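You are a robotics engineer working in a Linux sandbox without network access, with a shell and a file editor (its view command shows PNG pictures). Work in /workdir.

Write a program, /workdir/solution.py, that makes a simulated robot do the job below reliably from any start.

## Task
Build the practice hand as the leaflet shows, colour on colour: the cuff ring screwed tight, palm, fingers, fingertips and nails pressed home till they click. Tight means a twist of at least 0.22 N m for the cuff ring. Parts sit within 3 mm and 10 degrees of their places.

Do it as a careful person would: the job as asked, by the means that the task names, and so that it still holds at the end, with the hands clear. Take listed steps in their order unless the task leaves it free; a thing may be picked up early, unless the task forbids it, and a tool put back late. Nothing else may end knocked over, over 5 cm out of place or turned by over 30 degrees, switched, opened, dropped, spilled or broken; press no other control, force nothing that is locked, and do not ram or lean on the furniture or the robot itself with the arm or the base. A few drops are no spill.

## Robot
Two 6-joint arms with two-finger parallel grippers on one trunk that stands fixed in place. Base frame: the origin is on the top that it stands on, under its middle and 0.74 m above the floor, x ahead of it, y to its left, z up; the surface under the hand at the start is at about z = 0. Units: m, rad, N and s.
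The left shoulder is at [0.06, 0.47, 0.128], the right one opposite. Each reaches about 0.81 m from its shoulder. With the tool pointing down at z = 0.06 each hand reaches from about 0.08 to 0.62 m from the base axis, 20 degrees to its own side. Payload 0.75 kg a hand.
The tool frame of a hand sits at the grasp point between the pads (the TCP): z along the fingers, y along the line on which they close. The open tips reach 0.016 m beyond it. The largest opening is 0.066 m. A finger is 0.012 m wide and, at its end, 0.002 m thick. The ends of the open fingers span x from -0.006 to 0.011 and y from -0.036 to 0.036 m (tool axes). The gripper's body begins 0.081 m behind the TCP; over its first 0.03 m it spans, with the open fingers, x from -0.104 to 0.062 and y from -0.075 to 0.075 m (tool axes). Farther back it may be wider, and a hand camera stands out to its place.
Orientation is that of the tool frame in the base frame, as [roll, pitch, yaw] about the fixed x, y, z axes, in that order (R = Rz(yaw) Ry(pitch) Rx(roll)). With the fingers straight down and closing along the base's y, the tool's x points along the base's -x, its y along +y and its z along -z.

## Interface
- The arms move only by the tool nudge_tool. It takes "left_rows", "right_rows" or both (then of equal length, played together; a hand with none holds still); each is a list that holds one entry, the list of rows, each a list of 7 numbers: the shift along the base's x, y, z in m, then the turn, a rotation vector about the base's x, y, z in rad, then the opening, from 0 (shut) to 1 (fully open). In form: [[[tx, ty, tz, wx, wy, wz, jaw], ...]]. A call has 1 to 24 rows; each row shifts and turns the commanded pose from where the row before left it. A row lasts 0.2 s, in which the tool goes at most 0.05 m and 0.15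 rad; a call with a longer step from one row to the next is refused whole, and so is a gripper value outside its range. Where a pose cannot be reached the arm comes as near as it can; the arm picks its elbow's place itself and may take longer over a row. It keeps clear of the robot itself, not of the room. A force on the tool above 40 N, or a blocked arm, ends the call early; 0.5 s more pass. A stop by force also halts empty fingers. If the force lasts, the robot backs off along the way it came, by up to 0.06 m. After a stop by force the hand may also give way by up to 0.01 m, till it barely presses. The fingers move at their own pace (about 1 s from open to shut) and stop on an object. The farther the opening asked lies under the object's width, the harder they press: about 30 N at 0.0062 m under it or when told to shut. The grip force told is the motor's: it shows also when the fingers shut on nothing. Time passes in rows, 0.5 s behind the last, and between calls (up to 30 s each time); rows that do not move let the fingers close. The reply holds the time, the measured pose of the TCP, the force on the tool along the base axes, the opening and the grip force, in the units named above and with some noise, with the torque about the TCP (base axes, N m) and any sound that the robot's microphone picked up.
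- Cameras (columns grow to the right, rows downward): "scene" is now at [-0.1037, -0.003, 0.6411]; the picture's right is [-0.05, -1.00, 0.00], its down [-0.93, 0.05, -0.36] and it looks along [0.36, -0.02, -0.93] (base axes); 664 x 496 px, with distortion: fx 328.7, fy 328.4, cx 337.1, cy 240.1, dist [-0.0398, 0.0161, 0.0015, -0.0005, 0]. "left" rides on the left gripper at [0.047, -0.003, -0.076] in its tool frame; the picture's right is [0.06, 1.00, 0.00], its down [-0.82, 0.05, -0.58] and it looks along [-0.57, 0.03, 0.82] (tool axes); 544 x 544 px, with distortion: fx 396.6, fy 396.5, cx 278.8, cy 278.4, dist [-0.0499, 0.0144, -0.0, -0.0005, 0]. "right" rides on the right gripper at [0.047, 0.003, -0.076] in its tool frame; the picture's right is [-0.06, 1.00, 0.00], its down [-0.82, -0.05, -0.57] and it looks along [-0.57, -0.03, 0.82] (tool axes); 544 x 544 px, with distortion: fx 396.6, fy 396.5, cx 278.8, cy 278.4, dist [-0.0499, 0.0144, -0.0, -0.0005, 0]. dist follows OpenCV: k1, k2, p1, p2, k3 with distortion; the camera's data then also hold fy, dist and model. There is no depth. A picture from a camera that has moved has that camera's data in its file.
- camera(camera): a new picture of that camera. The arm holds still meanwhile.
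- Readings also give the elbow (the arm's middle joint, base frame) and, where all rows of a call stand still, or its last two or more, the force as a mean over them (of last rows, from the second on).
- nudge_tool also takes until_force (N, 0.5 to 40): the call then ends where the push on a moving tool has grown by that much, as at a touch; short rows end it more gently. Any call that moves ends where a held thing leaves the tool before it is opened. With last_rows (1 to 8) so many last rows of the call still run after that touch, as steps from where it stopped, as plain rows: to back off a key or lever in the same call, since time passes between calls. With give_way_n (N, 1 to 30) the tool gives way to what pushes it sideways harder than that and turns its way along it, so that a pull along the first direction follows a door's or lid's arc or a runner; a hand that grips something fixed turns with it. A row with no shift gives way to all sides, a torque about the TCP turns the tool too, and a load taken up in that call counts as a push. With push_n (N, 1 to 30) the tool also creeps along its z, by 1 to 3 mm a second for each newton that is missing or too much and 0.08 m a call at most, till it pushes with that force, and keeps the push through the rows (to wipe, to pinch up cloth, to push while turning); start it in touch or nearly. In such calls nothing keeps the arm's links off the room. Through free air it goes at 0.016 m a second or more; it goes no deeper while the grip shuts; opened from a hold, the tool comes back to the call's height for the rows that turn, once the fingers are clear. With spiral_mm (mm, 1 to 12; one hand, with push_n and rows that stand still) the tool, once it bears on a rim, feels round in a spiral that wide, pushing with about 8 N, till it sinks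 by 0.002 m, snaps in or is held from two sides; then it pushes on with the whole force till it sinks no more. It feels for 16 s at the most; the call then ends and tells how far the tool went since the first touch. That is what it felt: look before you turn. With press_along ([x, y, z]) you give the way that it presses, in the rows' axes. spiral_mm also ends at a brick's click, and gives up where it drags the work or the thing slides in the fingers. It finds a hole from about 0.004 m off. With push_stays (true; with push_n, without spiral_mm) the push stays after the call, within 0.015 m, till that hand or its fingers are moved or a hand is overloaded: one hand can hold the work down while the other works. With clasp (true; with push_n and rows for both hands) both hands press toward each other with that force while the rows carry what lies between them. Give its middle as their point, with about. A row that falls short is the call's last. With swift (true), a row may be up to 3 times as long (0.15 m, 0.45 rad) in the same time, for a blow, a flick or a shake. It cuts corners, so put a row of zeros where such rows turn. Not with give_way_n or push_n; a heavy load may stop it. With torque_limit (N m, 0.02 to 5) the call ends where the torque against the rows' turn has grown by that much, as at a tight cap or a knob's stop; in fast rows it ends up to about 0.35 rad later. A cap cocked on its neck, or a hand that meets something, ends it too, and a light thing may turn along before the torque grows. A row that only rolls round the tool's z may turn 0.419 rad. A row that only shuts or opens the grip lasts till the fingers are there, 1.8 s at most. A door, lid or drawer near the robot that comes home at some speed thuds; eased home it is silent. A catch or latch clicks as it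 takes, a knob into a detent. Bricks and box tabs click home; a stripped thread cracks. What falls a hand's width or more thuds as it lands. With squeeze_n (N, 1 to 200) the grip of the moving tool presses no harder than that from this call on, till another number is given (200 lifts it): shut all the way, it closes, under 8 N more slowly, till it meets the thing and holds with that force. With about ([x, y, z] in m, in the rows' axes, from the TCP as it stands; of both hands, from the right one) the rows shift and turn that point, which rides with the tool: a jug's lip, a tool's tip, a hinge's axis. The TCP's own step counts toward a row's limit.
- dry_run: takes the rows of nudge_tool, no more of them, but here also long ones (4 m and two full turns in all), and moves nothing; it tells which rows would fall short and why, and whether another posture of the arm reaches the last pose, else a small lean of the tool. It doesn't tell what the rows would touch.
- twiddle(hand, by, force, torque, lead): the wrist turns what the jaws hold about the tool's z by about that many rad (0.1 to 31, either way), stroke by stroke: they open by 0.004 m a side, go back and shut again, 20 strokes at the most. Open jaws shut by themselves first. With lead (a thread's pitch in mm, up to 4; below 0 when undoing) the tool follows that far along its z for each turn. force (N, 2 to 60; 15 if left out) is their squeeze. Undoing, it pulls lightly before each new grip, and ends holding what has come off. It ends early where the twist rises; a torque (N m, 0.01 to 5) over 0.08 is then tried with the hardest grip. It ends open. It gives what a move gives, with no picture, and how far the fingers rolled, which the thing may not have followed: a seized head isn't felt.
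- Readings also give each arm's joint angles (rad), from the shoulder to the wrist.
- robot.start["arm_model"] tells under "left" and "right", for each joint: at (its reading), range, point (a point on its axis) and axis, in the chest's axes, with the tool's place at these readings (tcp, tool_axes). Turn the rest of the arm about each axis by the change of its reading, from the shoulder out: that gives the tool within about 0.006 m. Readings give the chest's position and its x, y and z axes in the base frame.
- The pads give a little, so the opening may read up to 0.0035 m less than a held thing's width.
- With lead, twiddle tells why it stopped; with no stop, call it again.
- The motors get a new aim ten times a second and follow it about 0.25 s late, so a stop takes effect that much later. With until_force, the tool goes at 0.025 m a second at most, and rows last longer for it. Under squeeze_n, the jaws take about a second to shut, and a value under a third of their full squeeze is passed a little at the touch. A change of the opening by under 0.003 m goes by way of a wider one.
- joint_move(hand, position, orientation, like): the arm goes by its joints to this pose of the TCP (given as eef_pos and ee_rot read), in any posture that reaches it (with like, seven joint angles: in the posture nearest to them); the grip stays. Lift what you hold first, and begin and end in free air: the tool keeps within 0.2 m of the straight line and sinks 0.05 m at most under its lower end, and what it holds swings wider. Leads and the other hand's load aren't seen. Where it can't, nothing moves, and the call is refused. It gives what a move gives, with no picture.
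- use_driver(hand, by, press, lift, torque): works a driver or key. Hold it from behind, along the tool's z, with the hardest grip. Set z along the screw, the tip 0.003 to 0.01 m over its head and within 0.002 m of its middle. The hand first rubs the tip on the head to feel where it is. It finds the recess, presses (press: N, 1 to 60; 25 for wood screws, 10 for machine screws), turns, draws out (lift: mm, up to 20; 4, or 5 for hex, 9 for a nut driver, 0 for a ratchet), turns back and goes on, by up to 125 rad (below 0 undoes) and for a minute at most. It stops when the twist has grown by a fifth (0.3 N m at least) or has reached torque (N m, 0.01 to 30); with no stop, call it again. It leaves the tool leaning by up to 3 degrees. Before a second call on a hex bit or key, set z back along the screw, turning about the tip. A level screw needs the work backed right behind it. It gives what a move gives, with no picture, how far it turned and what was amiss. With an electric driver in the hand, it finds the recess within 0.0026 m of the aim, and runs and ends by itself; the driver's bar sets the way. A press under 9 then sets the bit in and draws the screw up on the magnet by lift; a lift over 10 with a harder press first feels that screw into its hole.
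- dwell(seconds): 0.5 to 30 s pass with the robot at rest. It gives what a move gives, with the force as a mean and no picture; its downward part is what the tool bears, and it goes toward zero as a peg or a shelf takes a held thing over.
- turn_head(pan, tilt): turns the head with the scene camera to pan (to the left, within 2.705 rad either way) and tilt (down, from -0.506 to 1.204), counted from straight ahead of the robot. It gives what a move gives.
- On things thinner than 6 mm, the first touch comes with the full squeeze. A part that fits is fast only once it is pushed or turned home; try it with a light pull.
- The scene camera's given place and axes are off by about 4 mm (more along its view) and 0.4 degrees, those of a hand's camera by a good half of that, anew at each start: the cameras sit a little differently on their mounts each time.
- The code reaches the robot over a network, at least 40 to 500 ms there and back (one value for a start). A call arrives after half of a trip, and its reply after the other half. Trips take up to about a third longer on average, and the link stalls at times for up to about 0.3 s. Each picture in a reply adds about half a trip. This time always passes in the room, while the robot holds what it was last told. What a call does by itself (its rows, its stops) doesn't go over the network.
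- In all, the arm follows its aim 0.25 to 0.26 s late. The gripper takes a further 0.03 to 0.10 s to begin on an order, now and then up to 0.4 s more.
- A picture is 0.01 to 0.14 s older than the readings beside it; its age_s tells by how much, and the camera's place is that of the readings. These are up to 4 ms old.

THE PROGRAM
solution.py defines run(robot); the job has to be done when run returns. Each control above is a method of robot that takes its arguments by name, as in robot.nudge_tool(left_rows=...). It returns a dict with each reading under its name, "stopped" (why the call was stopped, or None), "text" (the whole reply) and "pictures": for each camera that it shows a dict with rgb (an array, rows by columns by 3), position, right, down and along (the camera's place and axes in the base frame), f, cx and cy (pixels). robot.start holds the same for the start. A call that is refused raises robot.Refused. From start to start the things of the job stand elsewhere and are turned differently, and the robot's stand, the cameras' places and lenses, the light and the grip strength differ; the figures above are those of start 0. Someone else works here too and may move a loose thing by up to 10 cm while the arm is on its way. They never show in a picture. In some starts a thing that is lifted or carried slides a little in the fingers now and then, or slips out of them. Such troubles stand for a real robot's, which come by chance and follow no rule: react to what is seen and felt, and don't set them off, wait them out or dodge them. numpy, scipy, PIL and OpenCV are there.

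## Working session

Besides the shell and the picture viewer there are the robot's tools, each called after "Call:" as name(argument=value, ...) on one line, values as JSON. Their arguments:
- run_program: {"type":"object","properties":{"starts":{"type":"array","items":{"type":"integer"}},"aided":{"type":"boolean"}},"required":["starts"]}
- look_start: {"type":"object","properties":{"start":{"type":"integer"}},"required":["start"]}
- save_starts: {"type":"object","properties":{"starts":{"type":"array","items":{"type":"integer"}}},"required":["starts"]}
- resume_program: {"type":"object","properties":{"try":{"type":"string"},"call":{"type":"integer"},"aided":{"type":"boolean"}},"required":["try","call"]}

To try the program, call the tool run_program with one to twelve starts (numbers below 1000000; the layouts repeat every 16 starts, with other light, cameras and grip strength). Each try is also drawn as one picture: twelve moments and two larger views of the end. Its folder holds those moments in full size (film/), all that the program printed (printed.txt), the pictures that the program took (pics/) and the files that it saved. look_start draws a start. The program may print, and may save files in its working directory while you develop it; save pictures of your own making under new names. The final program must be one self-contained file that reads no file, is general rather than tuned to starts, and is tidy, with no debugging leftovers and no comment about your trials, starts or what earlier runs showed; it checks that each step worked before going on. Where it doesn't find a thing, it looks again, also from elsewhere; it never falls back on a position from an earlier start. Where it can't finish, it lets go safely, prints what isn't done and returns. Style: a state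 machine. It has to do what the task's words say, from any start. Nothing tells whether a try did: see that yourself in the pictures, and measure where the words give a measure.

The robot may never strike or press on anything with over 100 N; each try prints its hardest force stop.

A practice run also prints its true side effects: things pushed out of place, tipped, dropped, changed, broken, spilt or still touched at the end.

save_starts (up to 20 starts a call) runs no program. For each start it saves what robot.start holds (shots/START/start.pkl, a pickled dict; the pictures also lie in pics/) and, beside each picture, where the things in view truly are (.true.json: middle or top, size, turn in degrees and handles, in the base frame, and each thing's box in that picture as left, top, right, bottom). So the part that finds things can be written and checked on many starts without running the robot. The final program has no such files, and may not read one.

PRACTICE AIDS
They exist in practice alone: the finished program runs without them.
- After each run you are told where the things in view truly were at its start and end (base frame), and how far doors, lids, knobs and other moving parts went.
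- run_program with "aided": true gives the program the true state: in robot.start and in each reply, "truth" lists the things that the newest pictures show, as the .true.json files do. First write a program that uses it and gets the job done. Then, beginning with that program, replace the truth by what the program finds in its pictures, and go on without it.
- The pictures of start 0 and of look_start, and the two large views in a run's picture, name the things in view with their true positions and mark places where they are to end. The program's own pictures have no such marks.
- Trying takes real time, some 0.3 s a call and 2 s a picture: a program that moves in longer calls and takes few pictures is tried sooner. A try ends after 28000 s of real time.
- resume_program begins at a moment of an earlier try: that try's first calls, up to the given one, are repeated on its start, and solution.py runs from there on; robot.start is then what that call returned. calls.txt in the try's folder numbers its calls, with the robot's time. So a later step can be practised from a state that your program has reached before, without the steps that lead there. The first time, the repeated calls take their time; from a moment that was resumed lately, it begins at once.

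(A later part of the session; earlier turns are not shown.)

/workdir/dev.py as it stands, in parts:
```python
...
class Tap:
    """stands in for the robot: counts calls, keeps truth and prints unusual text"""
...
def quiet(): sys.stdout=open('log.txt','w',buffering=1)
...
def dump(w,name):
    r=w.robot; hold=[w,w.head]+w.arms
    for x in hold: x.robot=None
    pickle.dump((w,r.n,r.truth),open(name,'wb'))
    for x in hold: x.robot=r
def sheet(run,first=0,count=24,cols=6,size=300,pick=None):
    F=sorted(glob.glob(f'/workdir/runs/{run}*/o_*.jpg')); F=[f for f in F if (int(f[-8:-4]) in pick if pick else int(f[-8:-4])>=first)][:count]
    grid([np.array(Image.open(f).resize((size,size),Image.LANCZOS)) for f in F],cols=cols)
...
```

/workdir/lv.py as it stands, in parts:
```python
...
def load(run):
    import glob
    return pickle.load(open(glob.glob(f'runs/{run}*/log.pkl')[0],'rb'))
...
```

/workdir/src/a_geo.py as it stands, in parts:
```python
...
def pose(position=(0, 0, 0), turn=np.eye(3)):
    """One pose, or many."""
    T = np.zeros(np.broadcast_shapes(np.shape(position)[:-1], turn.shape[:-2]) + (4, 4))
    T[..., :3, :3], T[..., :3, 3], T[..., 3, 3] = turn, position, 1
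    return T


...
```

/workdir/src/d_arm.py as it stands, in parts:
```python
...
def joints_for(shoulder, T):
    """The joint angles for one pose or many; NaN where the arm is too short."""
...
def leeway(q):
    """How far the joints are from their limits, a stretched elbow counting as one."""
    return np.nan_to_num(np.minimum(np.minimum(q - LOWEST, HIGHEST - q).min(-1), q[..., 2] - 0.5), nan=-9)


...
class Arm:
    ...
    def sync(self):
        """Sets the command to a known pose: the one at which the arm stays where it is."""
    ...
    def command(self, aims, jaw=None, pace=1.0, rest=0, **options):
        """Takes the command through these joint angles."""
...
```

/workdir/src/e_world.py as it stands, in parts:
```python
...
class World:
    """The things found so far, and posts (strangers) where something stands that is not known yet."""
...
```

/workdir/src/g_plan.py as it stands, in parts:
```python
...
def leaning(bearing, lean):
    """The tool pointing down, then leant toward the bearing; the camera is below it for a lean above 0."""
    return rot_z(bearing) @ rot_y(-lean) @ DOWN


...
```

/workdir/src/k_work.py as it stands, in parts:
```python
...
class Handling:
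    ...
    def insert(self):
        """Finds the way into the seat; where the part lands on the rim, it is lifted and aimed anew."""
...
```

```bash
cd /workdir; cat src/e_world.py src/g_plan.py
```

```text
# ---------------------------------------------------------------- what is where

# Spreads of a pose: three of its place, three of its turn.
STANDING = np.array([0.006, 0.006, 0.0002, 0.15 * DEG, 0.15 * DEG, 4 * DEG])
LYING = np.array([0.006, 0.006, 0.0012, 5 * DEG, 5 * DEG, 5 * DEG])
SEATED = np.array([0.00015, 0.00015, 0.0001, 0.15 * DEG, 0.15 * DEG, 0.7 * DEG])
SHAPE_ERROR = np.array([0.00012] * 3 + [0.25 * DEG] * 3)
CAMERA_ERROR = np.array([0.0001] * 3 + [0.05 * DEG] * 3)
GOOD_MATCH = 0.5


@lru_cache(None)
def shape_of(name, covered=()):
    colour, _, kind = name.rpartition(" ")
    if kind == "leaflet":
        return leaflet_shape()
    if kind == "board":
        return board_shape(colour == "nail")
    if colour:
        return dict(finger=finger_shape, tip=tip_shape, nail=nail_shape)[kind](colour, covered)
    return dict(base=base_shape, wrist=wrist_shape, ring=ring_shape, palm=palm_shape)[kind](covered)


def seat_of(name):
    """The part that this one goes on, and its pose there."""
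    colour, _, kind = name.rpartition(" ")
    if kind == "wrist":
        return "base", pose([0, 0, DIM["base"][3] * MM])
    if kind == "ring":
        return "base", pose([0, 0, 0.019])
    if kind == "palm":
        return "wrist", pose([0, 0, DIM["wrist"][8] * MM])
    if kind == "finger":
        x, z, _ = DIM[colour + " stub"]
        return "palm", pose(np.array([x, 0, z]) * MM)
    if kind == "tip":
        x, z = DIM[colour + " finger"][2:]
        return colour + " finger", pose(np.array([x, 0, z]) * MM)
    _, _, z, _, _, y = DIM[colour + " tip"]
    return colour + " tip", pose(np.array([0, -y, z]) * MM)


def slot_of(k):
    """The pose of a nail in one of the board's slots."""
    pitch, row, _, _, top = DIM["nail board"]
    return pose(np.array([(k - 2) * pitch, row, top]) * MM)


class Thing(Body):
    def __init__(self, name, T=None, on=None):
        super().__init__(shape_of(name), T, on)
        self.name = name
        self.colour, _, self.kind = name.rpartition(" ")

    @staticmethod
    def sway():
        return np.eye(6)

    @property
    def middle(self):
        return carry(self.place, self.shape.middle)

    @property
    def least_match(self):
        """Nails show few sharp edges, and the jaws shade what they hold."""
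        return 0.38 if self.kind == "nail" or isinstance(self.on, Arm) else 0.6 if self.kind == "base" else GOOD_MATCH


class Head:
    """The scene camera. T is its true pose, as far as the things found with the hands' cameras tell."""

    def __init__(self, robot):
        self.robot, self.T = robot, camera_pose(robot.start["pictures"]["scene"])

    @property
    def place(self):
        return self.T

    def picture(self):
        return View(self.robot.camera(camera="scene")["pictures"]["scene"], self, np.eye(4))


class World:
    """The things found so far, and posts (strangers) where something stands that is not known yet."""

    def __init__(self, robot):
        self.robot, self.belief, self.things, self.strangers = robot, Belief(), {}, []
        self.arms, self.head = [Arm(robot, side, self.belief) for side in ("left", "right")], Head(robot)
        self.table = self.base_home = None

    def __getitem__(self, name):
        return self.things[name]

    def put(self, name, T, spread, on=None):
        thing = self.things.setdefault(name, Thing(name))
        thing.T, thing.on = T, on
        self.belief.reset(thing, spread)
        self.dress()
        return thing

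    def forget(self, thing):
        for other in self.riders(thing):
            del self.things[other.name]
            self.belief.drop(other)
        self.dress()

    def riders(self, thing):
        """The thing and all that is on it."""
        return [other for other in self.things.values() if thing in other.chain()]

    def dress(self):
        """Leaves out of each shape the pegs and tabs that are hidden in another thing."""
        for thing in self.things.values():
            hidden = [other.name for other in self.things.values() if other.on is thing]
            thing.shape = shape_of(thing.name, tuple(hidden + ["tab"] * (thing.kind == "nail" and isinstance(thing.on, Thing))))

    def move_to(self, thing, on, spread):
        """The thing now rides on another, or on nothing."""
        self.put(thing.name, thing.place if on is None else inv(on.place) @ thing.place, spread, on)

    def find_jaws(self, arm):
        """Measures where the camera sits between the jaws."""
        view = arm.picture()
        fit(view, [arm.jaws], [arm, arm.jaws], covariance([1e-6] * 6 + [0.002] * 3 + [0.004] * 3), (14, 10, 6, 4, 3, 2))
        if arm.jaws.match > 0.3:
            arm.eye = inv(arm.jaws.T) @ arm.eye
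        arm.jaws.T, arm.jaws.mute = np.eye(4), True

    def in_sight(self, view, farthest=0.45):
        seen = []
        for thing in self.things.values():
            x = carry(inv(view.T), thing.middle)
            radius = norm(thing.shape.high - thing.shape.low) / 2
            if np.abs(x[:2]).max() < radius + 0.72 * x[2] + 0.02 and norm(x) < farthest + radius:
                seen.append(thing)
        return seen

    def backdrop(self, view, leave_out=()):
        """What the view shows, as bodies that only hide others."""
        bodies = [thing for thing in self.in_sight(view) if thing not in leave_out] + [view.carrier.jaws]
        for body in bodies:
            body.mute = True
        return bodies

    def look(self, view, subjects=()):
        """Learns from a hand's picture. False, with nothing learnt, if a subject does not show as it should."""
        arm, bodies = view.carrier, self.backdrop(view)
        things = bodies[:-1]
        if any(subject not in things for subject in subjects):
            return False
        loose = [arm] + [t for t in self.things.values() if any(t in thing.chain() for thing in things)]
        G = self.belief.map(loose)
        prior = G @ self.belief.P @ G.T + covariance(np.r_[CAMERA_ERROR, np.tile(SHAPE_ERROR, len(loose) - 1)])
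        starts = [thing.T for thing in loose]
        for subject in subjects:
            subject.mute = False
        left = line_up(view, bodies, loose, prior, subjects)
        reach = min(2.5 * max((blur(view, loose, left, subject) for subject in subjects), default=0), 24)
        if reach > 9:
            _, left = fit(view, bodies, loose, prior, (reach, 0.7 * reach, 0.5 * reach), starts)
        for thing in things:
            in_other_hand = isinstance(thing.chain()[-1], Arm) and thing.chain()[-1] is not arm
            thing.mute = thing not in subjects and (
                thing.kind == "leaflet" or in_other_hand or blur(view, loose, left, thing) > 7)
        fit(view, bodies, loose, prior, (8, 5, 3), starts)
        for thing in things:
            thing.mute = thing not in subjects and thing.match < GOOD_MATCH
        step, posterior = fit(view, bodies, loose, prior, (2.5, 2), starts)
        for thing, T in zip(loose, starts):
            thing.T = T
        if any(subject.match < subject.least_match or subject.seen < 8 for subject in subjects):
            return False
        self.belief.learn(G, prior, step, posterior)
        return True

    def doubt(self, thing, other):
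        """The things that carry these two, their covariance, and how the one's origin moves against the other."""
        loose = list(dict.fromkeys(thing.chain() + other.chain()))
        G = self.belief.map(loose)
        moved = np.array([[(t in thing.chain()) - (t in other.chain())] for t in loose])
        return G, G @ self.belief.P @ G.T + 1e-12 * np.eye(len(G)), sway_of(loose, thing.place[None, :3, 3], moved)[0]

    def touch(self, thing, other, error, spread):
        """Learns from a touch that the thing is lower against the other than thought, by so much."""
        G, prior, J = self.doubt(thing, other)
        gain = prior @ J[2] / (J[2] @ prior @ J[2] + spread ** 2)
        self.belief.learn(G, prior, -gain * error, prior - np.outer(gain, J[2] @ prior))


def pixel_sway(view, loose, thing, point):
    """How a point of the thing moves in the picture as the loose things do."""
    uv = view.project(np.r_[[point], point + 1e-4 * np.eye(3)])
    moved = np.array([[(other in thing.chain()) - (k == 0)] for k, other in enumerate(loose)])
    return (uv[1:] - uv[0]).T / 1e-4 @ sway_of(loose, point[None], moved)[0]


def widest(J, prior):
    return np.sqrt(np.linalg.eigvalsh(J @ prior @ J.T)[-1])


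def blur(view, loose, prior, thing):
    """By how many pixels the ends of the thing may be off."""
    ends = carry(thing.place, thing.shape.middle + np.outer((-0.4, 0.4), thing.shape.high - thing.shape.low))
    return max(widest(pixel_sway(view, loose, thing, end), prior) for end in ends)


def line_up(view, bodies, loose, prior, subjects):
    """A first, coarse step: each subject that may be far off is slid onto its colours. Gives the doubt left."""
    starts, step = [thing.T for thing in loose], np.zeros(len(prior))
    for subject in subjects:
        J = pixel_sway(view, loose, subject, subject.middle)
        if widest(J, prior) > 3.5:
            shift, score = slide(view, bodies, [subject], int(min(3 * widest(J, prior) + 4, 90)))
            if score > 0.35:
                gain = prior @ J.T @ np.linalg.inv(J @ prior @ J.T + 2.0 ** 2 * np.eye(2))
                step, prior = step + gain @ shift, prior - gain @ J @ prior
                for k, thing in enumerate(loose):
                    thing.T = nudged(starts[k], step[6 * k:6 * k + 6])
    return prior
# ---------------------------------------------------------------- choosing holds, order and places

STEPS = [["wrist"], ["ring"], ["palm"]] + [[f"{colour} {kind}" for colour in COLOURS] for kind in ("finger", "tip", "nail")]
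PARTS = [name for step in STEPS for name in step]
ENTRY = dict(wrist=0.012, ring=0.056, palm=0.013, finger=0.009, tip=0.009, nail=0.006)   # length of the way in
HOVER = 0.011           # the height over the way in from which a part is aimed
PAD_MIDDLE = 0.0024
BEARINGS = np.arange(36) * 10 * DEG
RELAY = 4.0             # the cost of setting a part down and taking it anew
ROLL_HEIGHT = dict(base=0.0315, ring=0.0385)     # of the grasp point while the hand turns these

Hold = namedtuple("Hold", "pose width gape")
Move = namedtuple("Move", "cost arm hold on goal final")     # the goal is given on that thing, or on the table


def kind_of(name):
    return name.rpartition(" ")[2]


def earlier_than(name):
    return PARTS[:PARTS.index(next(step for step in STEPS if name in step)[0])]


def leaning(bearing, lean):
    """The tool pointing down, then leant toward the bearing; the camera is below it for a lean above 0."""
    return rot_z(bearing) @ rot_y(-lean) @ DOWN


def hold_at(point, turn, depth):
    return pose(np.asarray(point) - turn @ (PAD_MIDDLE, 0, depth), turn)


def back_off(T, distance):
    """Away from the work: half up, half back along the fingers."""
    way = UP - T[..., :3, 2]
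    return shifted(T, distance * way / norm(way)[..., None])


def grips_of(name):
    """Rows of: grip point, width, depth in the jaws (all mm), bearings allowed, and {lean: cost}."""
    kind, flat, edge, round_ = kind_of(name), (0, 18), (9, 27), range(36)
    upright = {-15: 1.2, 0: 0.4, 12: 0.05, 24: 0, 35: 0.3, 45: 0.9}
    steep = {50: 2.0, 55: 1.8, 60: 1.8, 66: 2.2}
    if kind == "wrist":
        return [((0, 0, 27), 33, 6, flat, {0: 0.1, 12: 0, 24: 0.2, 35: 0.6, **steep}),
                ((0, 0, 27), 40, 6, (7, 8, 9, 10, 11, 25, 26, 27, 28, 29), {12: 2.5, **steep})]
    if kind == "ring":
        return [((0, 0, 9), 57.6, 9.5, round_, {0: 0, 15: 1, 30: 1.5})]
    if kind == "palm":
        return [((2, 0, 78), 24, 6, flat, {-15: 0.8, 0: 0, 12: 0.05, 24: 0.3, 35: 0.8}),
                ((0, 0, 11), 45, 6, edge, {50: 2.2, 54: 2.0, 58: 1.8, 64: 1.8, 72: 2.2})]
    size = DIM[name]
    if kind == "finger":
        return [((0, 0, 18), 2 * size[0], 8, round_, upright),
                ((0.9 * size[2], 0, size[3] - 7), 2 * size[1], 11, round_, steep)]
    if kind == "tip":
        return [((0, 0, 17), 2 * size[1], 8, round_, upright), ((0, 0, size[2] - 4), 2 * size[1], 11, round_, steep)]
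    return [((0, 1.5 - size[1], 26.5), 3, 8, flat,
             {-34: 2.4, -24: 1.6, -12: 0.8, 0: 0.3, 8: 0.1, 16: 0, 24: 0, 32: 0.4, 40: 1.2}),
            ((0, -1, 9), size[0], 14, edge, {55: 3.0, 62: 3.0, 70: 3.3})]


class Holds:
    """The ways to hold a part: the tool's poses in the part's frame."""

    def __init__(self, name):
        rows = [(point, width, depth, bearings, lean, cost)
                for point, width, depth, bearings, leans in grips_of(name) for lean, cost in leans.items()]
        self.all_round = np.array([hold_at(np.array(point) * MM, leaning(BEARINGS, lean * DEG), depth * MM)
                                   for point, _, depth, _, lean, _ in rows])
        self.row, self.bearing = np.array([(r, b) for r, row in enumerate(rows) for b in row[3]]).T
        self.poses = self.all_round[self.row, self.bearing]
        self.row_width = np.array([row[1] for row in rows]) * MM
        self.width = self.row_width[self.row]
        self.lean, self.cost = np.array([row[4:] for row in rows], float)[self.row].T

    def __getitem__(self, k):
        return Hold(self.poses[k], self.width[k], gape(self.width[k]))


holds_of = lru_cache(None)(Holds)


def gape(width):
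    return np.minimum(width + 0.015, OPENING)


def loosened(width):
    return np.minimum(width + 0.008, OPENING)


def way_to_take(T):
    return [T, back_off(T, 0.025), back_off(T, 0.055), shifted(T, 0.03 * UP)]


def way_to_seat(T, kind):
    above = shifted(T, (ENTRY[kind] + HOVER) * UP)
    return [T, above, back_off(above, 0.02), back_off(T, 0.035)]


@lru_cache(None)
def goal_of(name):
    """A part's place in the base's frame."""
    if name == "base":
        return np.eye(4)
    parent, T = seat_of(name)
    return goal_of(parent) @ T


@lru_cache(None)
def crowding(name, other):
    """The room that each hold on a part leaves to another part of the hand, on the way to its seat."""
    holds = holds_of(name)
    if other == seat_of(name)[0] and kind_of(name) == "nail":
        return np.where(holds.lean < 50, PLENTY, -1)
    blocks = Obstacles(blocks_of(shape_of(other), goal_of(other)))
    return np.min([blocks.hand_room(T, [holds.width, loosened(holds.width)])
                   for T in way_to_seat(goal_of(name) @ holds.poses, kind_of(name))[::3]], 0)


def over_axis(arm, point, roll=0.0):
    """The tool pointing down with the last joint's axis through this point."""
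    turn = leaning(heading(point - arm.shoulder) - roll, 0)
    return pose(point + turn @ (arm.flange[:3, 3] * (1, 1, 0)), turn)


class Planner:
    """Costs are arrays over arms and holds; an infinite one rules a way out."""

    def __init__(self, world):
        self.world, self.failures = world, []

    def space(self, arm, names):
        return Space(self.world, arm, [thing for thing in self.world.things.values() if thing.name in names])

    def grudge(self, name, arm):
        """What speaks against each hold on the part, because one like it has failed."""
        poses = holds_of(name).poses
        return sum(2.5 * np.exp(-((poses - move.hold.pose)[:, :3, :3] ** 2).sum((1, 2)) / 0.3)
                   for failed, move in self.failures if failed == name and move.arm is arm)

    def taking(self, thing, gone=()):
        holds, costs = holds_of(thing.name), []
        T = thing.place @ holds.poses
        downward = T[:, 2, 2] < -np.cos(50 * DEG) if tilt_of(thing.place) > 1 else np.ones(len(T), bool)
        for arm in self.world.arms:
            cost, width = np.full(len(T), np.inf), holds.width[downward]
            cost[downward] = self.space(arm, [thing.name, *gone]).strain(way_to_take(T[downward]), [width, gape(width)])
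            costs.append(cost + holds.cost + self.grudge(thing.name, arm))
        return np.array(costs)

    @staticmethod
    def reaching(name, base, spaces, wanted):
        """The cost of bringing a part to its seat, with the wanted holds."""
        holds = holds_of(name)
        costs, width = np.full((2, len(wanted)), np.inf), holds.width[wanted]
        way = way_to_seat(base @ goal_of(name) @ holds.poses[wanted], kind_of(name))
        for cost, space in zip(costs, spaces):
            cost[wanted] = space.strain(way, [width, loosened(width)]) if wanted.any() else np.inf
        return costs

    @staticmethod
    def any_spin(name, costs):
        """The ring may go on turned any way: for each hold, the cheapest one that differs only by a spin."""
        holds, best = holds_of(name), np.indices(costs.shape)[1]
        for row in np.unique(holds.row) if name == "ring" else ():
            alike = np.flatnonzero(holds.row == row)
            best[:, alike] = alike[costs[:, alike].argmin(1), None]
        return np.take_along_axis(costs, best, 1), best

    def seating(self, thing):
        parent = seat_of(thing.name)[0]
        spaces = [self.space(arm, [thing.name] + [parent] * (thing.kind == "nail")) for arm in self.world.arms]
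        return self.reaching(thing.name, self.world["base"].place, spaces, crowding(thing.name, parent) > TIGHTEST)

    def rolling(self, name, base):
        """The arm that can turn the base or the ring farthest at one go, and the ends of its stroke."""
        strokes = [(arm, self.space(arm, ["base", "wrist", "ring"]).free_roll(
            over_axis(arm, base[:3, 3] * (1, 1, 0) + ROLL_HEIGHT[name] * UP))) for arm in self.world.arms]
        return max(((arm, ends) for arm, ends in strokes if ends is not None), default=None,
                   key=lambda stroke: np.ptp(stroke[1][:, 5]) + min(leeway(stroke[1].mean(0)), 0.3) - 0.3 * is_parked(stroke[0]))

    def stances(self, thing):
        """Places to set a part down, and the turns that it may have at each."""
        world = self.world
        others = [t for t in world.things.values() if t is not thing]
        if thing.kind == "nail":
            slots = [world["nail board"].place @ slot_of(k) for k in range(5)]
            return ([T for T in slots if all(norm(t.place[:3, 3] - T[:3, 3]) > 0.03 for t in others if t.kind == "nail")],
                    np.arange(36) % 18 == 0)
        grid = np.array([(x, y, 0.012) for x in np.arange(0.05, 0.46, 0.015) for y in np.arange(-0.36, 0.37, 0.015)])
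        grid = grid[[cv2.pointPolygonTest(world.table, (x, y), True) > 0.01 for x, y, _ in grid]]
        blocks = furniture(world)[1:] + world.strangers + [b for t in others for b in blocks_of(t.shape, t.place)]
        room = Obstacles(blocks).room(grid[:, None], norm(thing.shape.points[:, :2]).max(), 0.05)
        spots, merit = [], np.where(room > 0.012, room - 0.03 * np.abs(grid[:, 1]), -1)
        while merit.max() > -1 and len(spots) < 20:
            spots.append(grid[merit.argmax()] * (1, 1, 0))
            merit[norm(grid - spots[-1]) < 0.06] = -1
        return [pose(spot) for spot in spots], np.ones(36, bool)

    def standing(self, thing, spots, turns):
        """The cost of holding the part at each stance, over arms, holds, spots and turns."""
        holds = holds_of(thing.name)
        around = (holds.bearing[:, None] + np.arange(36)) % 36
        wanted = np.zeros(holds.all_round.shape[:2], bool)
        wanted[holds.row[:, None], around[:, turns]] = True
        T = np.array(spots)[:, None] @ holds.all_round[wanted]
        width = holds.row_width[np.nonzero(wanted)[0]]
        costs = np.full((2, len(spots)) + wanted.shape, np.inf)
        for cost, arm in zip(costs, self.world.arms):
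            space = self.space(arm, [thing.name] + ["nail board"] * (thing.kind == "nail"))
            cost[:, wanted] = space.strain(way_to_take(T)[::2], [gape(width)])
        return np.where(turns, costs[:, :, holds.row[:, None], around], np.inf).transpose(0, 2, 1, 3)

    def holding(self, thing, move):
        """In place of the cost of taking a part: the hold that it is in, which costs nothing."""
        costs = np.full((2, len(holds_of(thing.name).poses)), np.inf)
        unlike = ((holds_of(thing.name).poses - inv(thing.T))[:, :3] * (1, 1, 1, 10)) ** 2
        costs[self.world.arms.index(move.arm), unlike.sum((1, 2)).argmin()] = 0
        return costs

    def move(self, thing, taking, direct=True):
        """The next thing to do with a part: which arm holds it how, and whether it must be set down first."""
        world, holds = self.world, holds_of(thing.name)
        seating, alike = self.any_spin(thing.name, self.seating(thing))
        onward, relay = seating, np.full(seating.shape + (1, 1), np.inf)
        if not direct or (taking + seating).min() > RELAY + taking.min() + seating.min():
            spots, turns = self.stances(thing)
            standing = self.standing(thing, spots, turns) if spots else relay
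            for _ in range(2):
                relay = RELAY + standing + np.minimum((standing + (holds.cost + onward)[..., None, None]).min((0, 1)), 100)
                onward = np.minimum(seating, relay.min((2, 3)))
        if not direct:
            onward, seating = relay.min((2, 3)), seating + np.inf
        a, k = np.unravel_index((taking + onward).argmin(), taking.shape)
        cost, arm = taking[a, k] + onward[a, k], world.arms[a]
        if onward[a, k] == seating[a, k]:
            parent, T = seat_of(thing.name)
            return Move(cost, arm, holds[k], world[parent], T @ holds.poses[alike[a, k]] @ inv(holds.poses[k]), True)
        spot, turn = np.unravel_index(relay[a, k].argmin(), relay.shape[2:])
        T = spots[spot] @ pose(turn=rot_z(BEARINGS[turn]))
        on = world["nail board"] if thing.kind == "nail" else None
        return Move(cost, arm, holds[k], on, T if on is None else inv(on.place) @ T, False)

    def fetching(self, name):
        """The cost of getting a part into each hold, with a rough price for going by way of the table."""
        if name not in self.world.things:
            return np.tile(holds_of(name).cost, (2, 1))
        taking = self.taking(self.world[name], earlier_than(name))
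        detour = np.minimum(taking.min(1), 8) + RELAY + 1
        detour = detour[:, None] + 30 * np.isinf(taking).all(1)[:, None] if kind_of(name) == "nail" else detour.min()
        return np.minimum(taking, detour + holds_of(name).cost)

    def order(self, names, base, fetching):
        """The cost and the order of one step's parts, found by taking the hand apart again."""
        step = next(step for step in STEPS if names[0] in step)
        there = ["base"] + earlier_than(names[0]) + [name for name in step if name not in names]
        spaces = [self.space(arm, PARTS + ["base"]) for arm in self.world.arms]
        rooms = {name: np.min([crowding(name, other) for other in there], 0) for name in names}
        ways = {name: fetching[name] + self.any_spin(name, self.reaching(name, base, spaces, rooms[name] > TIGHTEST))[0]
                for name in names}

        def cost(name, before):
            room = np.min([rooms[name]] + [crowding(name, other) for other in before if other != name], 0)
            return min((ways[name] + pinch(room)).min(), 100)

        left, order, total = list(names), [], 0.0
        while left:
            last = min(left, key=lambda name: cost(name, left) - cost(name, []))
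            total += cost(last, left)
            left.remove(last)
            order.insert(0, last)
        return total, order

    def place_for_base(self):
        """Where the base should stand, and how it should be turned, for all that is to come."""
        world = self.world
        now = world["base"].place
        fetching = {name: self.fetching(name) for name in PARTS}
        blocks = furniture(world)[1:] + world.strangers + [
            b for t in world.things.values() if t.name != "base" for b in blocks_of(t.shape, t.place)]
        spots = world.base_home + np.array([far * level(a) for far in (0.02, 0.036) for a in np.arange(8) * 45 * DEG])
        room = Obstacles(blocks).room(np.linspace(now[:3, 3], spots, 4, axis=1)[:, 1:] + 0.008 * UP, DIM["base"][0] * MM)
        spots = [now[:3, 3]] + list(spots[room > 0.01])

        @lru_cache(None)
        def cost(spot, turn):
            base = pose(spots[spot], rot_z(turn * DEG) @ now[:3, :3])
            stroke = self.rolling("ring", base)
            effort = 5 * (spot > 0) + 0.7 * (turn != 0) + abs(wrap(turn * DEG)) / 4
            return (effort + (100 if stroke is None else 6 / np.ptp(stroke[1][:, 5]))
                    + sum(self.order(step, base, fetching)[0] for step in STEPS))

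        best = []
        for turn in sorted(range(0, 360, 20), key=lambda turn: cost(0, turn))[:2]:
            spot = min(range(len(spots)), key=lambda spot: cost(spot, turn))
            best += [(cost(spot, (turn + more) % 360), spot, turn + more) for more in (-20, -10, 0, 10, 20)]
        _, spot, turn = min(best)
        return pose(spots[spot], rot_z(turn * DEG) @ now[:3, :3])
```

```bash
cd /workdir; grep -v '^  recognise' runs/029_start13/log.txt | cut -c1-190 | sed -n '28,135p'
```

```text
  look 73 r ok |yellow nail m0.81 n55 d[0.2, -2.4, -0.7, -0.4, 0.2, 0.6]
  look 77 r ok |ring m0.84 n267 d[-0.2, 0.1, -0.5, -0.1, -0.1, -0.0]
    run missing [] bad []
#79 CHOOSE finding the parts 
#79 TURN_BASE finding the parts 
  look 81 l ok |base m0.91 n465 d[-0.3, 0.4, -0.2, 0.1, 0.1, -0.0]
  look 83 l ok |base m0.92 n512 d[0.2, -0.7, -0.0, -0.0, 0.0, -0.0]
    settle 89 [0.8, -0.3, 9.0]
   [91 nudge_tool] stopped in row 24 (left hand): the held thing left the tool; RESET
the base: the left arm was stopped: stopped in row 24 (left hand): the held thing left the tool; the commanded pose is now the measured one
#91 RECOVER the base 
#94 SURVEY the base 
  look 101 l FAIL |base m0.08 n387 d[-0.0, 0.0, -0.0, 0.0, -0.0, -0.0]
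  look 103 l ok |base m0.83 n336 d[7.3, -20.3, -0.0, 0.1, -0.0, -7.0]
    run missing [] bad []
#103 CHOOSE the base 
#103 TURN_BASE the base 
  look 105 l ok |base m0.91 n462 d[-0.7, 0.3, -0.5, 0.1, 0.0, -4.9]
  look 107 l ok |base m0.92 n506 d[0.0, -0.6, 0.0, -0.0, 0.0, -0.3]
    settle 113 [0.0, -0.7, 9.2]
   [116 nudge_tool] stopped in row 1 (left hand): the held thing left the tool; RESET
the base: the left arm was stopped: stopped in row 1 (left hand): the held thing left the tool; the commanded pose is now the measured one
#116 RECOVER the base 
#119 SURVEY the base 
  look 123 r ok |base m0.82 n397 d[3.8, -20.7, 0.3, -0.1, -0.1, -2.4]
    run missing [] bad [('base', [-0.1, 4.5, 0.0], 19, 0), ('palm', [4.4, 5.5, -0.6], 1, 0)]
#123 CHOOSE the base 
#123 TURN_BASE the base 
  look 125 r ok |base m0.85 n455 d[-0.6, -1.2, -2.2, -0.0, -0.0, -11.8]
  look 127 r ok |base m0.88 n506 d[-0.1, 0.3, -0.4, -0.0, -0.1, -3.3]
    settle 130 [-0.4, 0.0, -0.5]
    roll 133 True by 150 q6 73 Tz 0.83 F [2.0, -2.0, 7.0] z 30.2
  look 148 r ok |base m0.94 n478 d[0.9, 0.1, -2.5, -0.1, 0.1, -16.4]
    move_base left [14.85 19.17  0.1  -0.08 -0.14 31.55] [('base', [0.207, -0.005, 0.019], -15.0, 0, [0.0, 0.038])]
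#148 CHOOSE the base 
#148 TURN_BASE the base 
  look 150 r ok |base m0.94 n453 d[-1.2, -1.2, -1.0, 0.0, 0.0, -0.3]
  look 152 r ok |base m0.93 n503 d[0.2, 0.3, -0.5, -0.0, -0.0, 0.0]
    settle 156 [-0.3, -0.2, -0.1]
    roll 158 True by -35 q6 -16 Tz -0.85 F [-1.0, 2.0, 4.0] z 30.5
  look 173 r ok |base m0.92 n474 d[-1.3, -0.7, -1.4, 0.0, -0.0, -0.3]
    move_base left [ 3.06 12.94  0.22  0.17 -0.11  0.82] [('base', [0.22, 0.004, 0.019], 16.0, 0, [0.0, 0.038])]
#173 CHOOSE the base 
#173 APPROACH the wrist l 4.5 L12 b180 ->(0.10,-0.10)
  look 179 l ok |wrist m0.86 n270 d[0.1, 1.8, -0.6, 0.2, 0.1, -0.1]
  look 179 l ok |wrist m0.85 n272 d[-0.0, 0.0, -0.0, 0.0, 0.0, 0.0]
#179 GRASP the wrist 
  look 181 l ok |wrist m0.86 n333 d[0.1, 0.7, -0.7, 0.0, 0.1, -0.0]
    settle 184 [-0.5, 0.0, 0.4]
  look 188 l ok |wrist m0.90 n335 d[1.1, 2.2, -1.3, 0.2, 0.0, -0.3]
  look 188 l ok |wrist m0.91 n333 d[0.0, 0.0, -0.0, -0.0, 0.0, -0.0]
    lift True in hand [0.4, -2.5, 0.9, 0.2, -0.1, 0.4] w33.9
#188 CARRY the wrist l 4.5 L12 b180 ->(0.10,-0.10)
#190 PUT the wrist 
  look 191 l ok |wrist m0.88 n334 d[-0.0, 0.1, -0.0, 0.0, -0.0, 0.1]
    lower 195 off [-2.2, 0.2, 0.1, -0.0, 0.6, 0.0] F [-0.0, -1.0, 9.0] w33.9
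#195 LET_GO the wrist 
  look 200 l ok |wrist m0.90 n319 d[-0.3, 0.4, 0.1, -0.0, 0.0, -0.2]
    let_go TRUE wrist [-153.0, -74.0, -26.0, 73.0] tilt 0
#200 CHOOSE the wrist 
#200 APPROACH the wrist l 0.3 L12 b180
  look 202 l ok |wrist m0.89 n279 d[0.5, -0.2, 0.4, -0.1, 0.0, 0.1]
  look 202 l ok |wrist m0.89 n283 d[0.0, -0.0, -0.0, -0.0, 0.0, -0.0]
#202 GRASP the wrist 
  look 204 l ok |wrist m0.88 n322 d[-0.7, -0.9, 1.7, -0.2, 0.0, -0.0]
    settle 209 [-0.6, 1.2, -2.8]
  look 213 l ok |wrist m0.85 n340 d[-2.5, 0.3, -0.1, 0.0, 0.1, 0.6]
  look 213 l ok |wrist m0.85 n334 d[-0.0, 0.0, 0.0, -0.0, -0.0, 0.0]
    lift True in hand [-3.6, -2.5, -2.7, -0.1, -0.6, -0.6] w34.7
#213 CARRY the wrist l 0.3 L12 b180
  look 215 l ok |wrist m0.80 n335 d[0.1, 0.0, -0.0, 0.0, -0.0, 0.0]
  look 215 l ok |wrist m0.80 n334 d[0.0, 0.0, -0.0, -0.0, 0.0, -0.0] |base m0.86 n226 d[-0.4, 0.3, -0.9, 0.0, 0.3, -0.0]
#215 PUT the wrist 
  look 217 l ok |wrist m0.82 n335 d[0.0, 0.0, 0.0, -0.0, 0.0, -0.0]
  look 217 l ok |wrist m0.82 n340 d[-0.0, -0.0, -0.0, -0.0, 0.0, -0.0] |base m0.85 n232 d[-0.0, 0.0, 0.0, 0.0, 0.0, -0.1]
    settle 223 [-0.1, -0.1, 2.6]
    lower 228 off [-0.9, -0.3, 0.5, -0.2, -0.0, 0.2] F [-2.0, 4.0, 1.0] w34.7
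    press 229 off [-0.9, -0.2, 0.3, -0.0, -0.0, 0.2] F [-4.0, 7.0, 5.0] w34.7
#229 LET_GO the wrist 
  look 234 l ok |wrist m0.84 n315 d[-1.1, 0.1, -0.4, 0.3, -0.4, -0.0]
    let_go TRUE wrist [0.0, 0.0, -0.0, 0.0] tilt 0
the wrist is in place
#234 CHOOSE the wrist 
#234 APPROACH the ring l 8.6 L30 b220
  look 236 l FAIL |ring m0.17 n298 d[-0.0, -0.0, -0.0, 0.0, -0.0, 0.0]
  look 236 l FAIL |ring m0.19 n293 d[-0.0, -0.0, -0.0, 0.0, -0.0, 0.0]
the ring: the ring is not where it was
#236 RECOVER the ring 
#239 SURVEY the ring 
  look 245 r ok |ring m0.53 n310 d[0.3, -0.6, -0.6, -0.1, 0.0, 0.9]
  look 247 r ok |ring m0.86 n313 d[0.0, 0.4, -0.4, -0.1, -0.1, -0.1]
    run missing [] bad []
#247 CHOOSE the ring 
#247 APPROACH the ring r 3.4 L0 b130
  look 249 r ok |ring m0.76 n332 d[-0.2, -1.4, -0.6, -0.1, -0.1, -0.2]
  look 249 r ok |ring m0.75 n327 d[0.0, 0.0, -0.0, 0.0, -0.1, 0.1]
#249 GRASP the ring 
  look 251 r ok |ring m0.64 n403 d[0.4, 0.0, -0.1, -0.0, -0.1, -0.1]
    settle 255 [0.6, -0.4, -0.5]
  look 259 r ok |ring m0.62 n455 d[0.4, -0.4, -0.4, 0.0, -0.0, 0.4]
  look 259 r ok |ring m0.61 n462 d[0.0, -0.0, -0.0, 0.0, 0.0, 0.0]
    lift True in hand [-0.0, -0.0, -0.2, -0.1, -0.0, -0.5] w57.0
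#259 CARRY the ring r 3.4 L0 b130
  look 261 r ok |ring m0.74 n452 d[0.0, -0.0, -0.0, -0.0, -0.0, -0.0]
  look 261 r ok |ring m0.74 n452 d[0.0, -0.0, -0.0, -0.0, -0.0, -0.0] |base m0.78 n120 d[-0.0, -0.0, -0.1, 0.0, -0.0, 0.1]
#261 PUT the ring 
  look 263 r ok |ring m0.73 n459 d[0.0, 0.0, -0.0, 0.0, 0.0, -0.0]
  look 263 r ok |ring m0.73 n458 d[0.0, 0.0, -0.0, 0.0, 0.0, -0.0] |base m0.76 n140 d[-0.0, 0.1, 0.0, 0.0, 0.0, 0.1]
```

```bash
cd /workdir; ls runs/029_start13 | grep -v '^o_\|^cp_' ; sed -n '80,92p' runs/029_start13/calls.txt | cut -c1-420; python3 -c "
import json;D=json.load(open('dim.json'))
for k,v in D.items(): print(k,v)"
```

```text
calls.txt
film
film.png
log.txt
pics
printed.txt
solution.py
80 260.3 s nudge_tool
81 260.7 s camera
82 262.2 s nudge_tool
83 262.5 s camera
84 263.8 s nudge_tool
85 264.9 s nudge_tool
86 265.9 s nudge_tool
87 267.0 s nudge_tool
88 268.0 s nudge_tool
89 269.0 s nudge_tool
90 270.7 s nudge_tool
91 276.8 s nudge_tool
92 277.8 s nudge_tool
base [59.8, 13, 24.6, 26]
base peg [16.8, 10.5, 12, 12, 1.5]
wrist [24.3, 4, 19.9, 18.5, 19.6, 16.4, 20, 15.8, 36]
wrist peg [16.8, 10.5, 12, 13, 1.5]
ring [28.8, 11, 28.4, 21.1, 15]
peg [8.4, 5.25, 6, 9, 1.2]
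band [3, 4]
palm body [[0.0, -19.8, 19.2, 16.1, 0], [15.0, -23.2, 23.3, 16.2, 0], [30.0, -32.4, 33.9, 15.1, 0], [50.0, -39.8, 42.0, 13.8, 0], [70.0, -41.3, 46.3, 12.9, 0], [82.0, -40.1, 46.1, 11.0, 0]]
palm thumb [[20.0, -45.0, -20.0, 7.9, 0], [28.0, -65.3, -20.0, 13.4, 0], [36.0, -71.0, -35.0, 10.8, 0], [42.0, -72.0, -49.9, 10.4, 0]]
red stub [-64.5, 50, 11.1]
yellow stub [-33, 96, 9.8]
green stub [-9, 100, 10.1]
blue stub [15, 96, 9.5]
purple stub [37.5, 88, 8.9]
finger profile [[0.1, 1.03, -0.0, 1.001], [0.2, 1.03, -0.01, 1.001], [0.3, 1.02, 0.03, 0.991], [0.4, 1.0, 0.12, 0.972], [0.45, 0.98, 0.25, 0.953], [0.5, 0.96, 0.38, 0.933], [0.6, 1.01, 0.58, 0.982], [0.7, 1.03, 0.79, 1.001], [0.8, 1.02, 0.95, 0.991], [0.9, 1.01, 1.0, 0.982]]
red finger [10.93, 10.31, -5, 28]
yellow finger [9.41, 8.92, -4, 40]
green finger [9.72, 9.23, -1, 45]
blue finger [9.16, 8.69, 2, 42]
purple finger [8.51, 8.13, 5, 31]
tip [0.92, 0.32, 7.16, 1.85]
red tip [10.3, 9.95, 21, 36, 3.1, 4.7]
yellow tip [8.94, 8.57, 25, 40, 2.6, 4.3]
green tip [9.17, 8.79, 28, 43, 2.8, 4.4]
blue tip [8.63, 8.29, 26, 41, 2.6, 4.4]
purple tip [8.07, 7.73, 21, 36, 2.4, 4.0]
nail [2.02, 9.53, 0.96, 6.0, 2.0, 6.0, 0.94]
nail profile [[0.0, 0.67, 0.6], [2.0, 0.86, 0.12], [4.5, 1.01, 0.02], [9.0, 1.04, -0.04], [13.0, 1.02, -0.03], [17.0, 0.98, -0.03], [22.0, 0.88, 0.01], [26.0, 0.72, -0.05], [28.5, 0.48, -0.1], [29.01, 0.2, 0.09]]
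red nail [16.5, 5.0]
yellow nail [14.4, 3.9]
green nail [14.9, 4.3]
blue nail [13.8, 3.8]
purple nail [13.2, 3.7]
board [249.6, 109.2, 10]
nail board [48, -35, 19.3, 13.6, 18]
finger board [48, 32]
jaw [[15.6, -2.6, 7.3, 0, 1.8], [-10, -11.7, 12.5, 2.5, 12.8], [-50, -26.1, 21, 6.6, 29.6]]
board peg [7.3, 4.5, 5.1, 6.2, -0.1]
palm peg [8, 32.5, 16.8, 10.5, 11.5, 10.5, 1.8]
leaflet [424, 302, 30]
```

```bash
cd /workdir; python3 -c "
import dev; dev.sheet('029_start13',pick=[81,83,101,105,107,125,127,148],cols=4,size=380)" && echo ok; grep -v '^  recognise' runs/029_start13/log.txt | cut -c1-190 | sed -n '135,260p' | grep -v 'look'
```

```text
ok
    settle 269 [-0.0, 0.3, -2.7]
    lower 276 off [0.4, 0.3, 4.7, 0.0, -0.1, 0.1] F [-0.0, 1.0, 12.0] w57.0
    press 277 off [0.4, 0.3, 4.7, 0.1, -0.1, 0.0] F [0.0, 1.0, 14.0] w57.0
#277 LET_GO the ring 
    let_go TRUE ring [0.0, 0.0, 4.0, 103.0] tilt 0
the ring is in place
#282 CHOOSE the ring 
#282 SCREW the ring 
    settle 293 [0.4, 0.6, 1.0]
    roll 296 True by 46 q6 -121 Tz 0.11 F [-1.0, -6.0, 4.0] z 39.3
    roll 297 True by 46 q6 -75 Tz 0.11 F [-1.0, -6.0, 4.0] z 39.0
    roll 298 True by 46 q6 -29 Tz 0.14 F [-1.0, -5.0, 2.0] z 38.5
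    roll 299 True by 46 q6 16 Tz 0.12 F [-1.0, -6.0, 2.0] z 38.2
    roll 300 True by 46 q6 62 Tz 0.09 F [-0.0, -5.0, 2.0] z 37.8
    roll 301 True by 46 q6 108 Tz 0.07 F [-0.0, -1.0, 2.0] z 37.5
    roll 302 True by 46 q6 154 Tz 0.14 F [1.0, -2.0, 1.0] z 37.1
    roll 303 True by 12 q6 166 Tz 0.13 F [1.0, -1.0, 3.0] z 37.1
    screw 332 False [('ring', [0.22, 0.004, 0.029], 145.0, 0, [0.021, 0.036]), ('base', [0.22, 0.004, 0.019], 16.0, 0, [0.0, 0.038])]
#307 CHOOSE the ring 
#307 SCREW the ring 
    settle 318 [-0.4, 0.1, -0.0]
    roll 321 True by 46 q6 -121 Tz 0.07 F [-1.0, -5.0, 4.0] z 39.1
    roll 322 True by 46 q6 -75 Tz 0.09 F [-2.0, -7.0, 2.0] z 38.3
    roll 323 True by 46 q6 -29 Tz 0.08 F [-1.0, -2.0, 3.0] z 38.1
    roll 324 True by 46 q6 16 Tz 0.11 F [0.0, -1.0, 2.0] z 37.8
    roll 325 True by 46 q6 62 Tz 0.05 F [0.0, -5.0, 0.0] z 37.3
    roll 326 True by 46 q6 108 Tz 0.13 F [0.0, -0.0, 4.0] z 37.0
    roll 327 True by 46 q6 154 Tz 0.09 F [3.0, 2.0, 5.0] z 36.7
    roll 328 True by 12 q6 166 Tz 0.15 F [1.0, 3.0, 7.0] z 36.5
    screw 333 False [('ring', [0.22, 0.004, 0.027], 172.0, 0, [0.019, 0.034]), ('base', [0.22, 0.004, 0.019], 16.0, 0, [0.0, 0.038])]
#332 CHOOSE the ring 
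#332 SCREW the ring 
    settle 342 [-0.3, 0.5, 0.8]
    roll 345 True by 46 q6 -121 Tz 0.14 F [-2.0, -5.0, 4.0] z 39.1
   [346 nudge_tool] stopped in row 6 (right hand): the torque grew by the amount asked; RESET
    roll 346 False by 46 q6 -104 Tz -0.40 F [0.0, 1.0, 0.0] z 38.9
    roll 349 True by 2 q6 -104 Tz 0.41 F [-2.0, -4.0, 0.0] z 38.8
    roll 350 True by 2 q6 -101 Tz 0.50 F [-1.0, -5.0, -0.0] z 38.9
    roll 351 True by 2 q6 -99 Tz 0.41 F [0.0, -1.0, 0.0] z 38.7
    roll 352 True by 2 q6 -96 Tz 0.45 F [0.0, -1.0, 4.0] z 39.0
    roll 353 True by 2 q6 -94 Tz 0.63 F [-0.0, -2.0, -0.0] z 38.9
    roll 354 True by 2 q6 -91 Tz 0.58 F [1.0, -1.0, 1.0] z 38.9
    screw 75 True [('ring', [0.219, 0.004, 0.026], 105.0, 0, [0.019, 0.034]), ('base', [0.219, 0.004, 0.019], 14.0, 0, [0.0, 0.038])]
#359 CHOOSE the ring 
#359 APPROACH the palm r 0.0 L0 b0
#361 GRASP the palm 
    settle 368 [-1.5, 2.3, 8.6]
    lift True in hand [1.8, 3.7, 7.8, -2.4, -0.1, 1.3] w21.3
#372 CARRY the palm r 0.0 L0 b0
#377 PUT the palm 
    settle 385 [0.3, -0.5, -2.6]
    lower 386 off [-0.3, 0.6, 12.0, 0.5, -0.4, 0.2] F [3.0, 8.0, 7.0] w21.3
    draw_out 387 off [-1.3, -0.5, 19.4, 0.4, -0.3, 0.2] F [-0.0, -5.0, -3.0] w21.3
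    settle 395 [0.7, 0.1, -0.6]
   [397 nudge_tool] heard: snap
    lower 397 off [-1.5, -0.7, 0.4, -0.1, 0.2, 0.1] F [4.0, 9.0, 5.0] w21.0
    press 397 off [-1.5, -0.7, 0.4, -0.1, 0.2, 0.1] F [4.0, 9.0, 5.0] w21.0
#397 LET_GO the palm 
    let_go TRUE palm [-2.0, 1.0, -0.0, 0.0] tilt 0
the palm is in place
```

View /workdir/v/m.png

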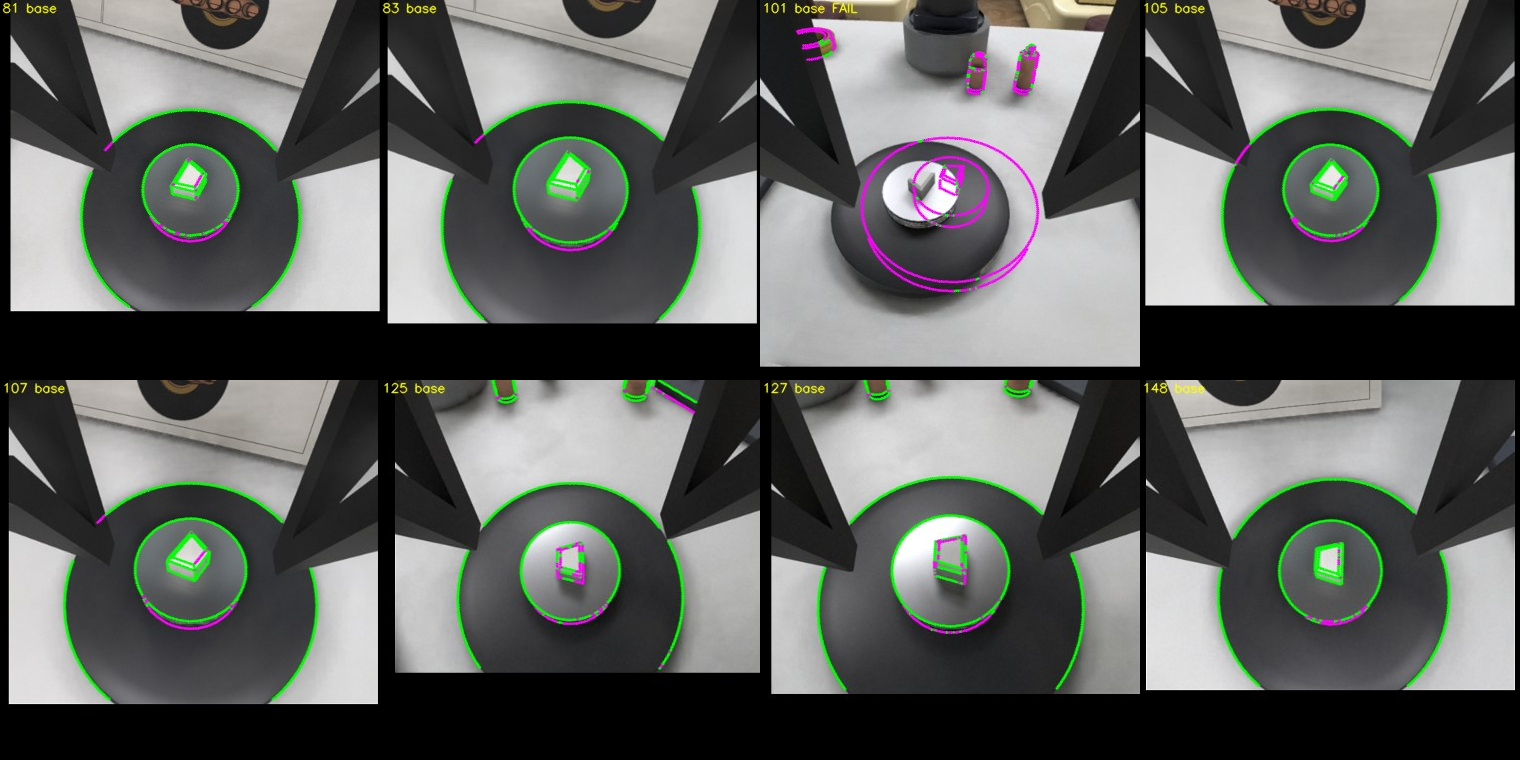

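```bash
cd /workdir; cat > solution.py <<'EOF'
import sys; sys.path.insert(0,'/workdir')
from dev import *
def run(robot):
    quiet()
    r=Tap(robot); w=World(r); rng=np.random.default_rng(1); rows=[]
    for a in w.arms: a.sync()
    for a in w.arms:
        a.command([PARKED])
    for a in w.arms:
        sg=1 if a.side=='left' else -1
        k=0
        while k<13:
            p=np.array([rng.uniform(.1,.42),sg*rng.uniform(-.05,.3),rng.uniform(.17,.22)])
            T=pose(p,leaning(rng.uniform(0,2*np.pi),rng.uniform(0,35)*DEG)); q=joints_for(a.shoulder,T)
            if leeway(q)<.12 or abs(q[3])>1.5: continue
            k+=1
            def mv(q,tag,**o):
                q0,a0=a.q.copy(),a.aim.copy()
                try: a.command([q],**o)
                except Trouble as e: print(e); return
                rows.append((a.side,k,tag,q0,a0,a.aim.copy(),a.q.copy(),a.force.copy(),a.torque.copy()))
            mv(q,'far',pace=.75)
            s=rng.choice([-1,1],6)
            for sign in (1,-1):
                mv(a.aim+sign*s*2.5*DEG,'big',pace=.4)
                for _ in range(3): mv(a.aim+sign*s*.3*DEG,'small')
            mv(a.aim+0,'rest')
        a.command([PARKED])
    pickle.dump(rows,open('moves.pkl','wb'))
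EOF
cat runs/029_start13/solution.py
```

```text
import sys; sys.path.insert(0,'/workdir')
import dev
def run(robot): dev.drive(robot,until=['palm'],calls=500)
```

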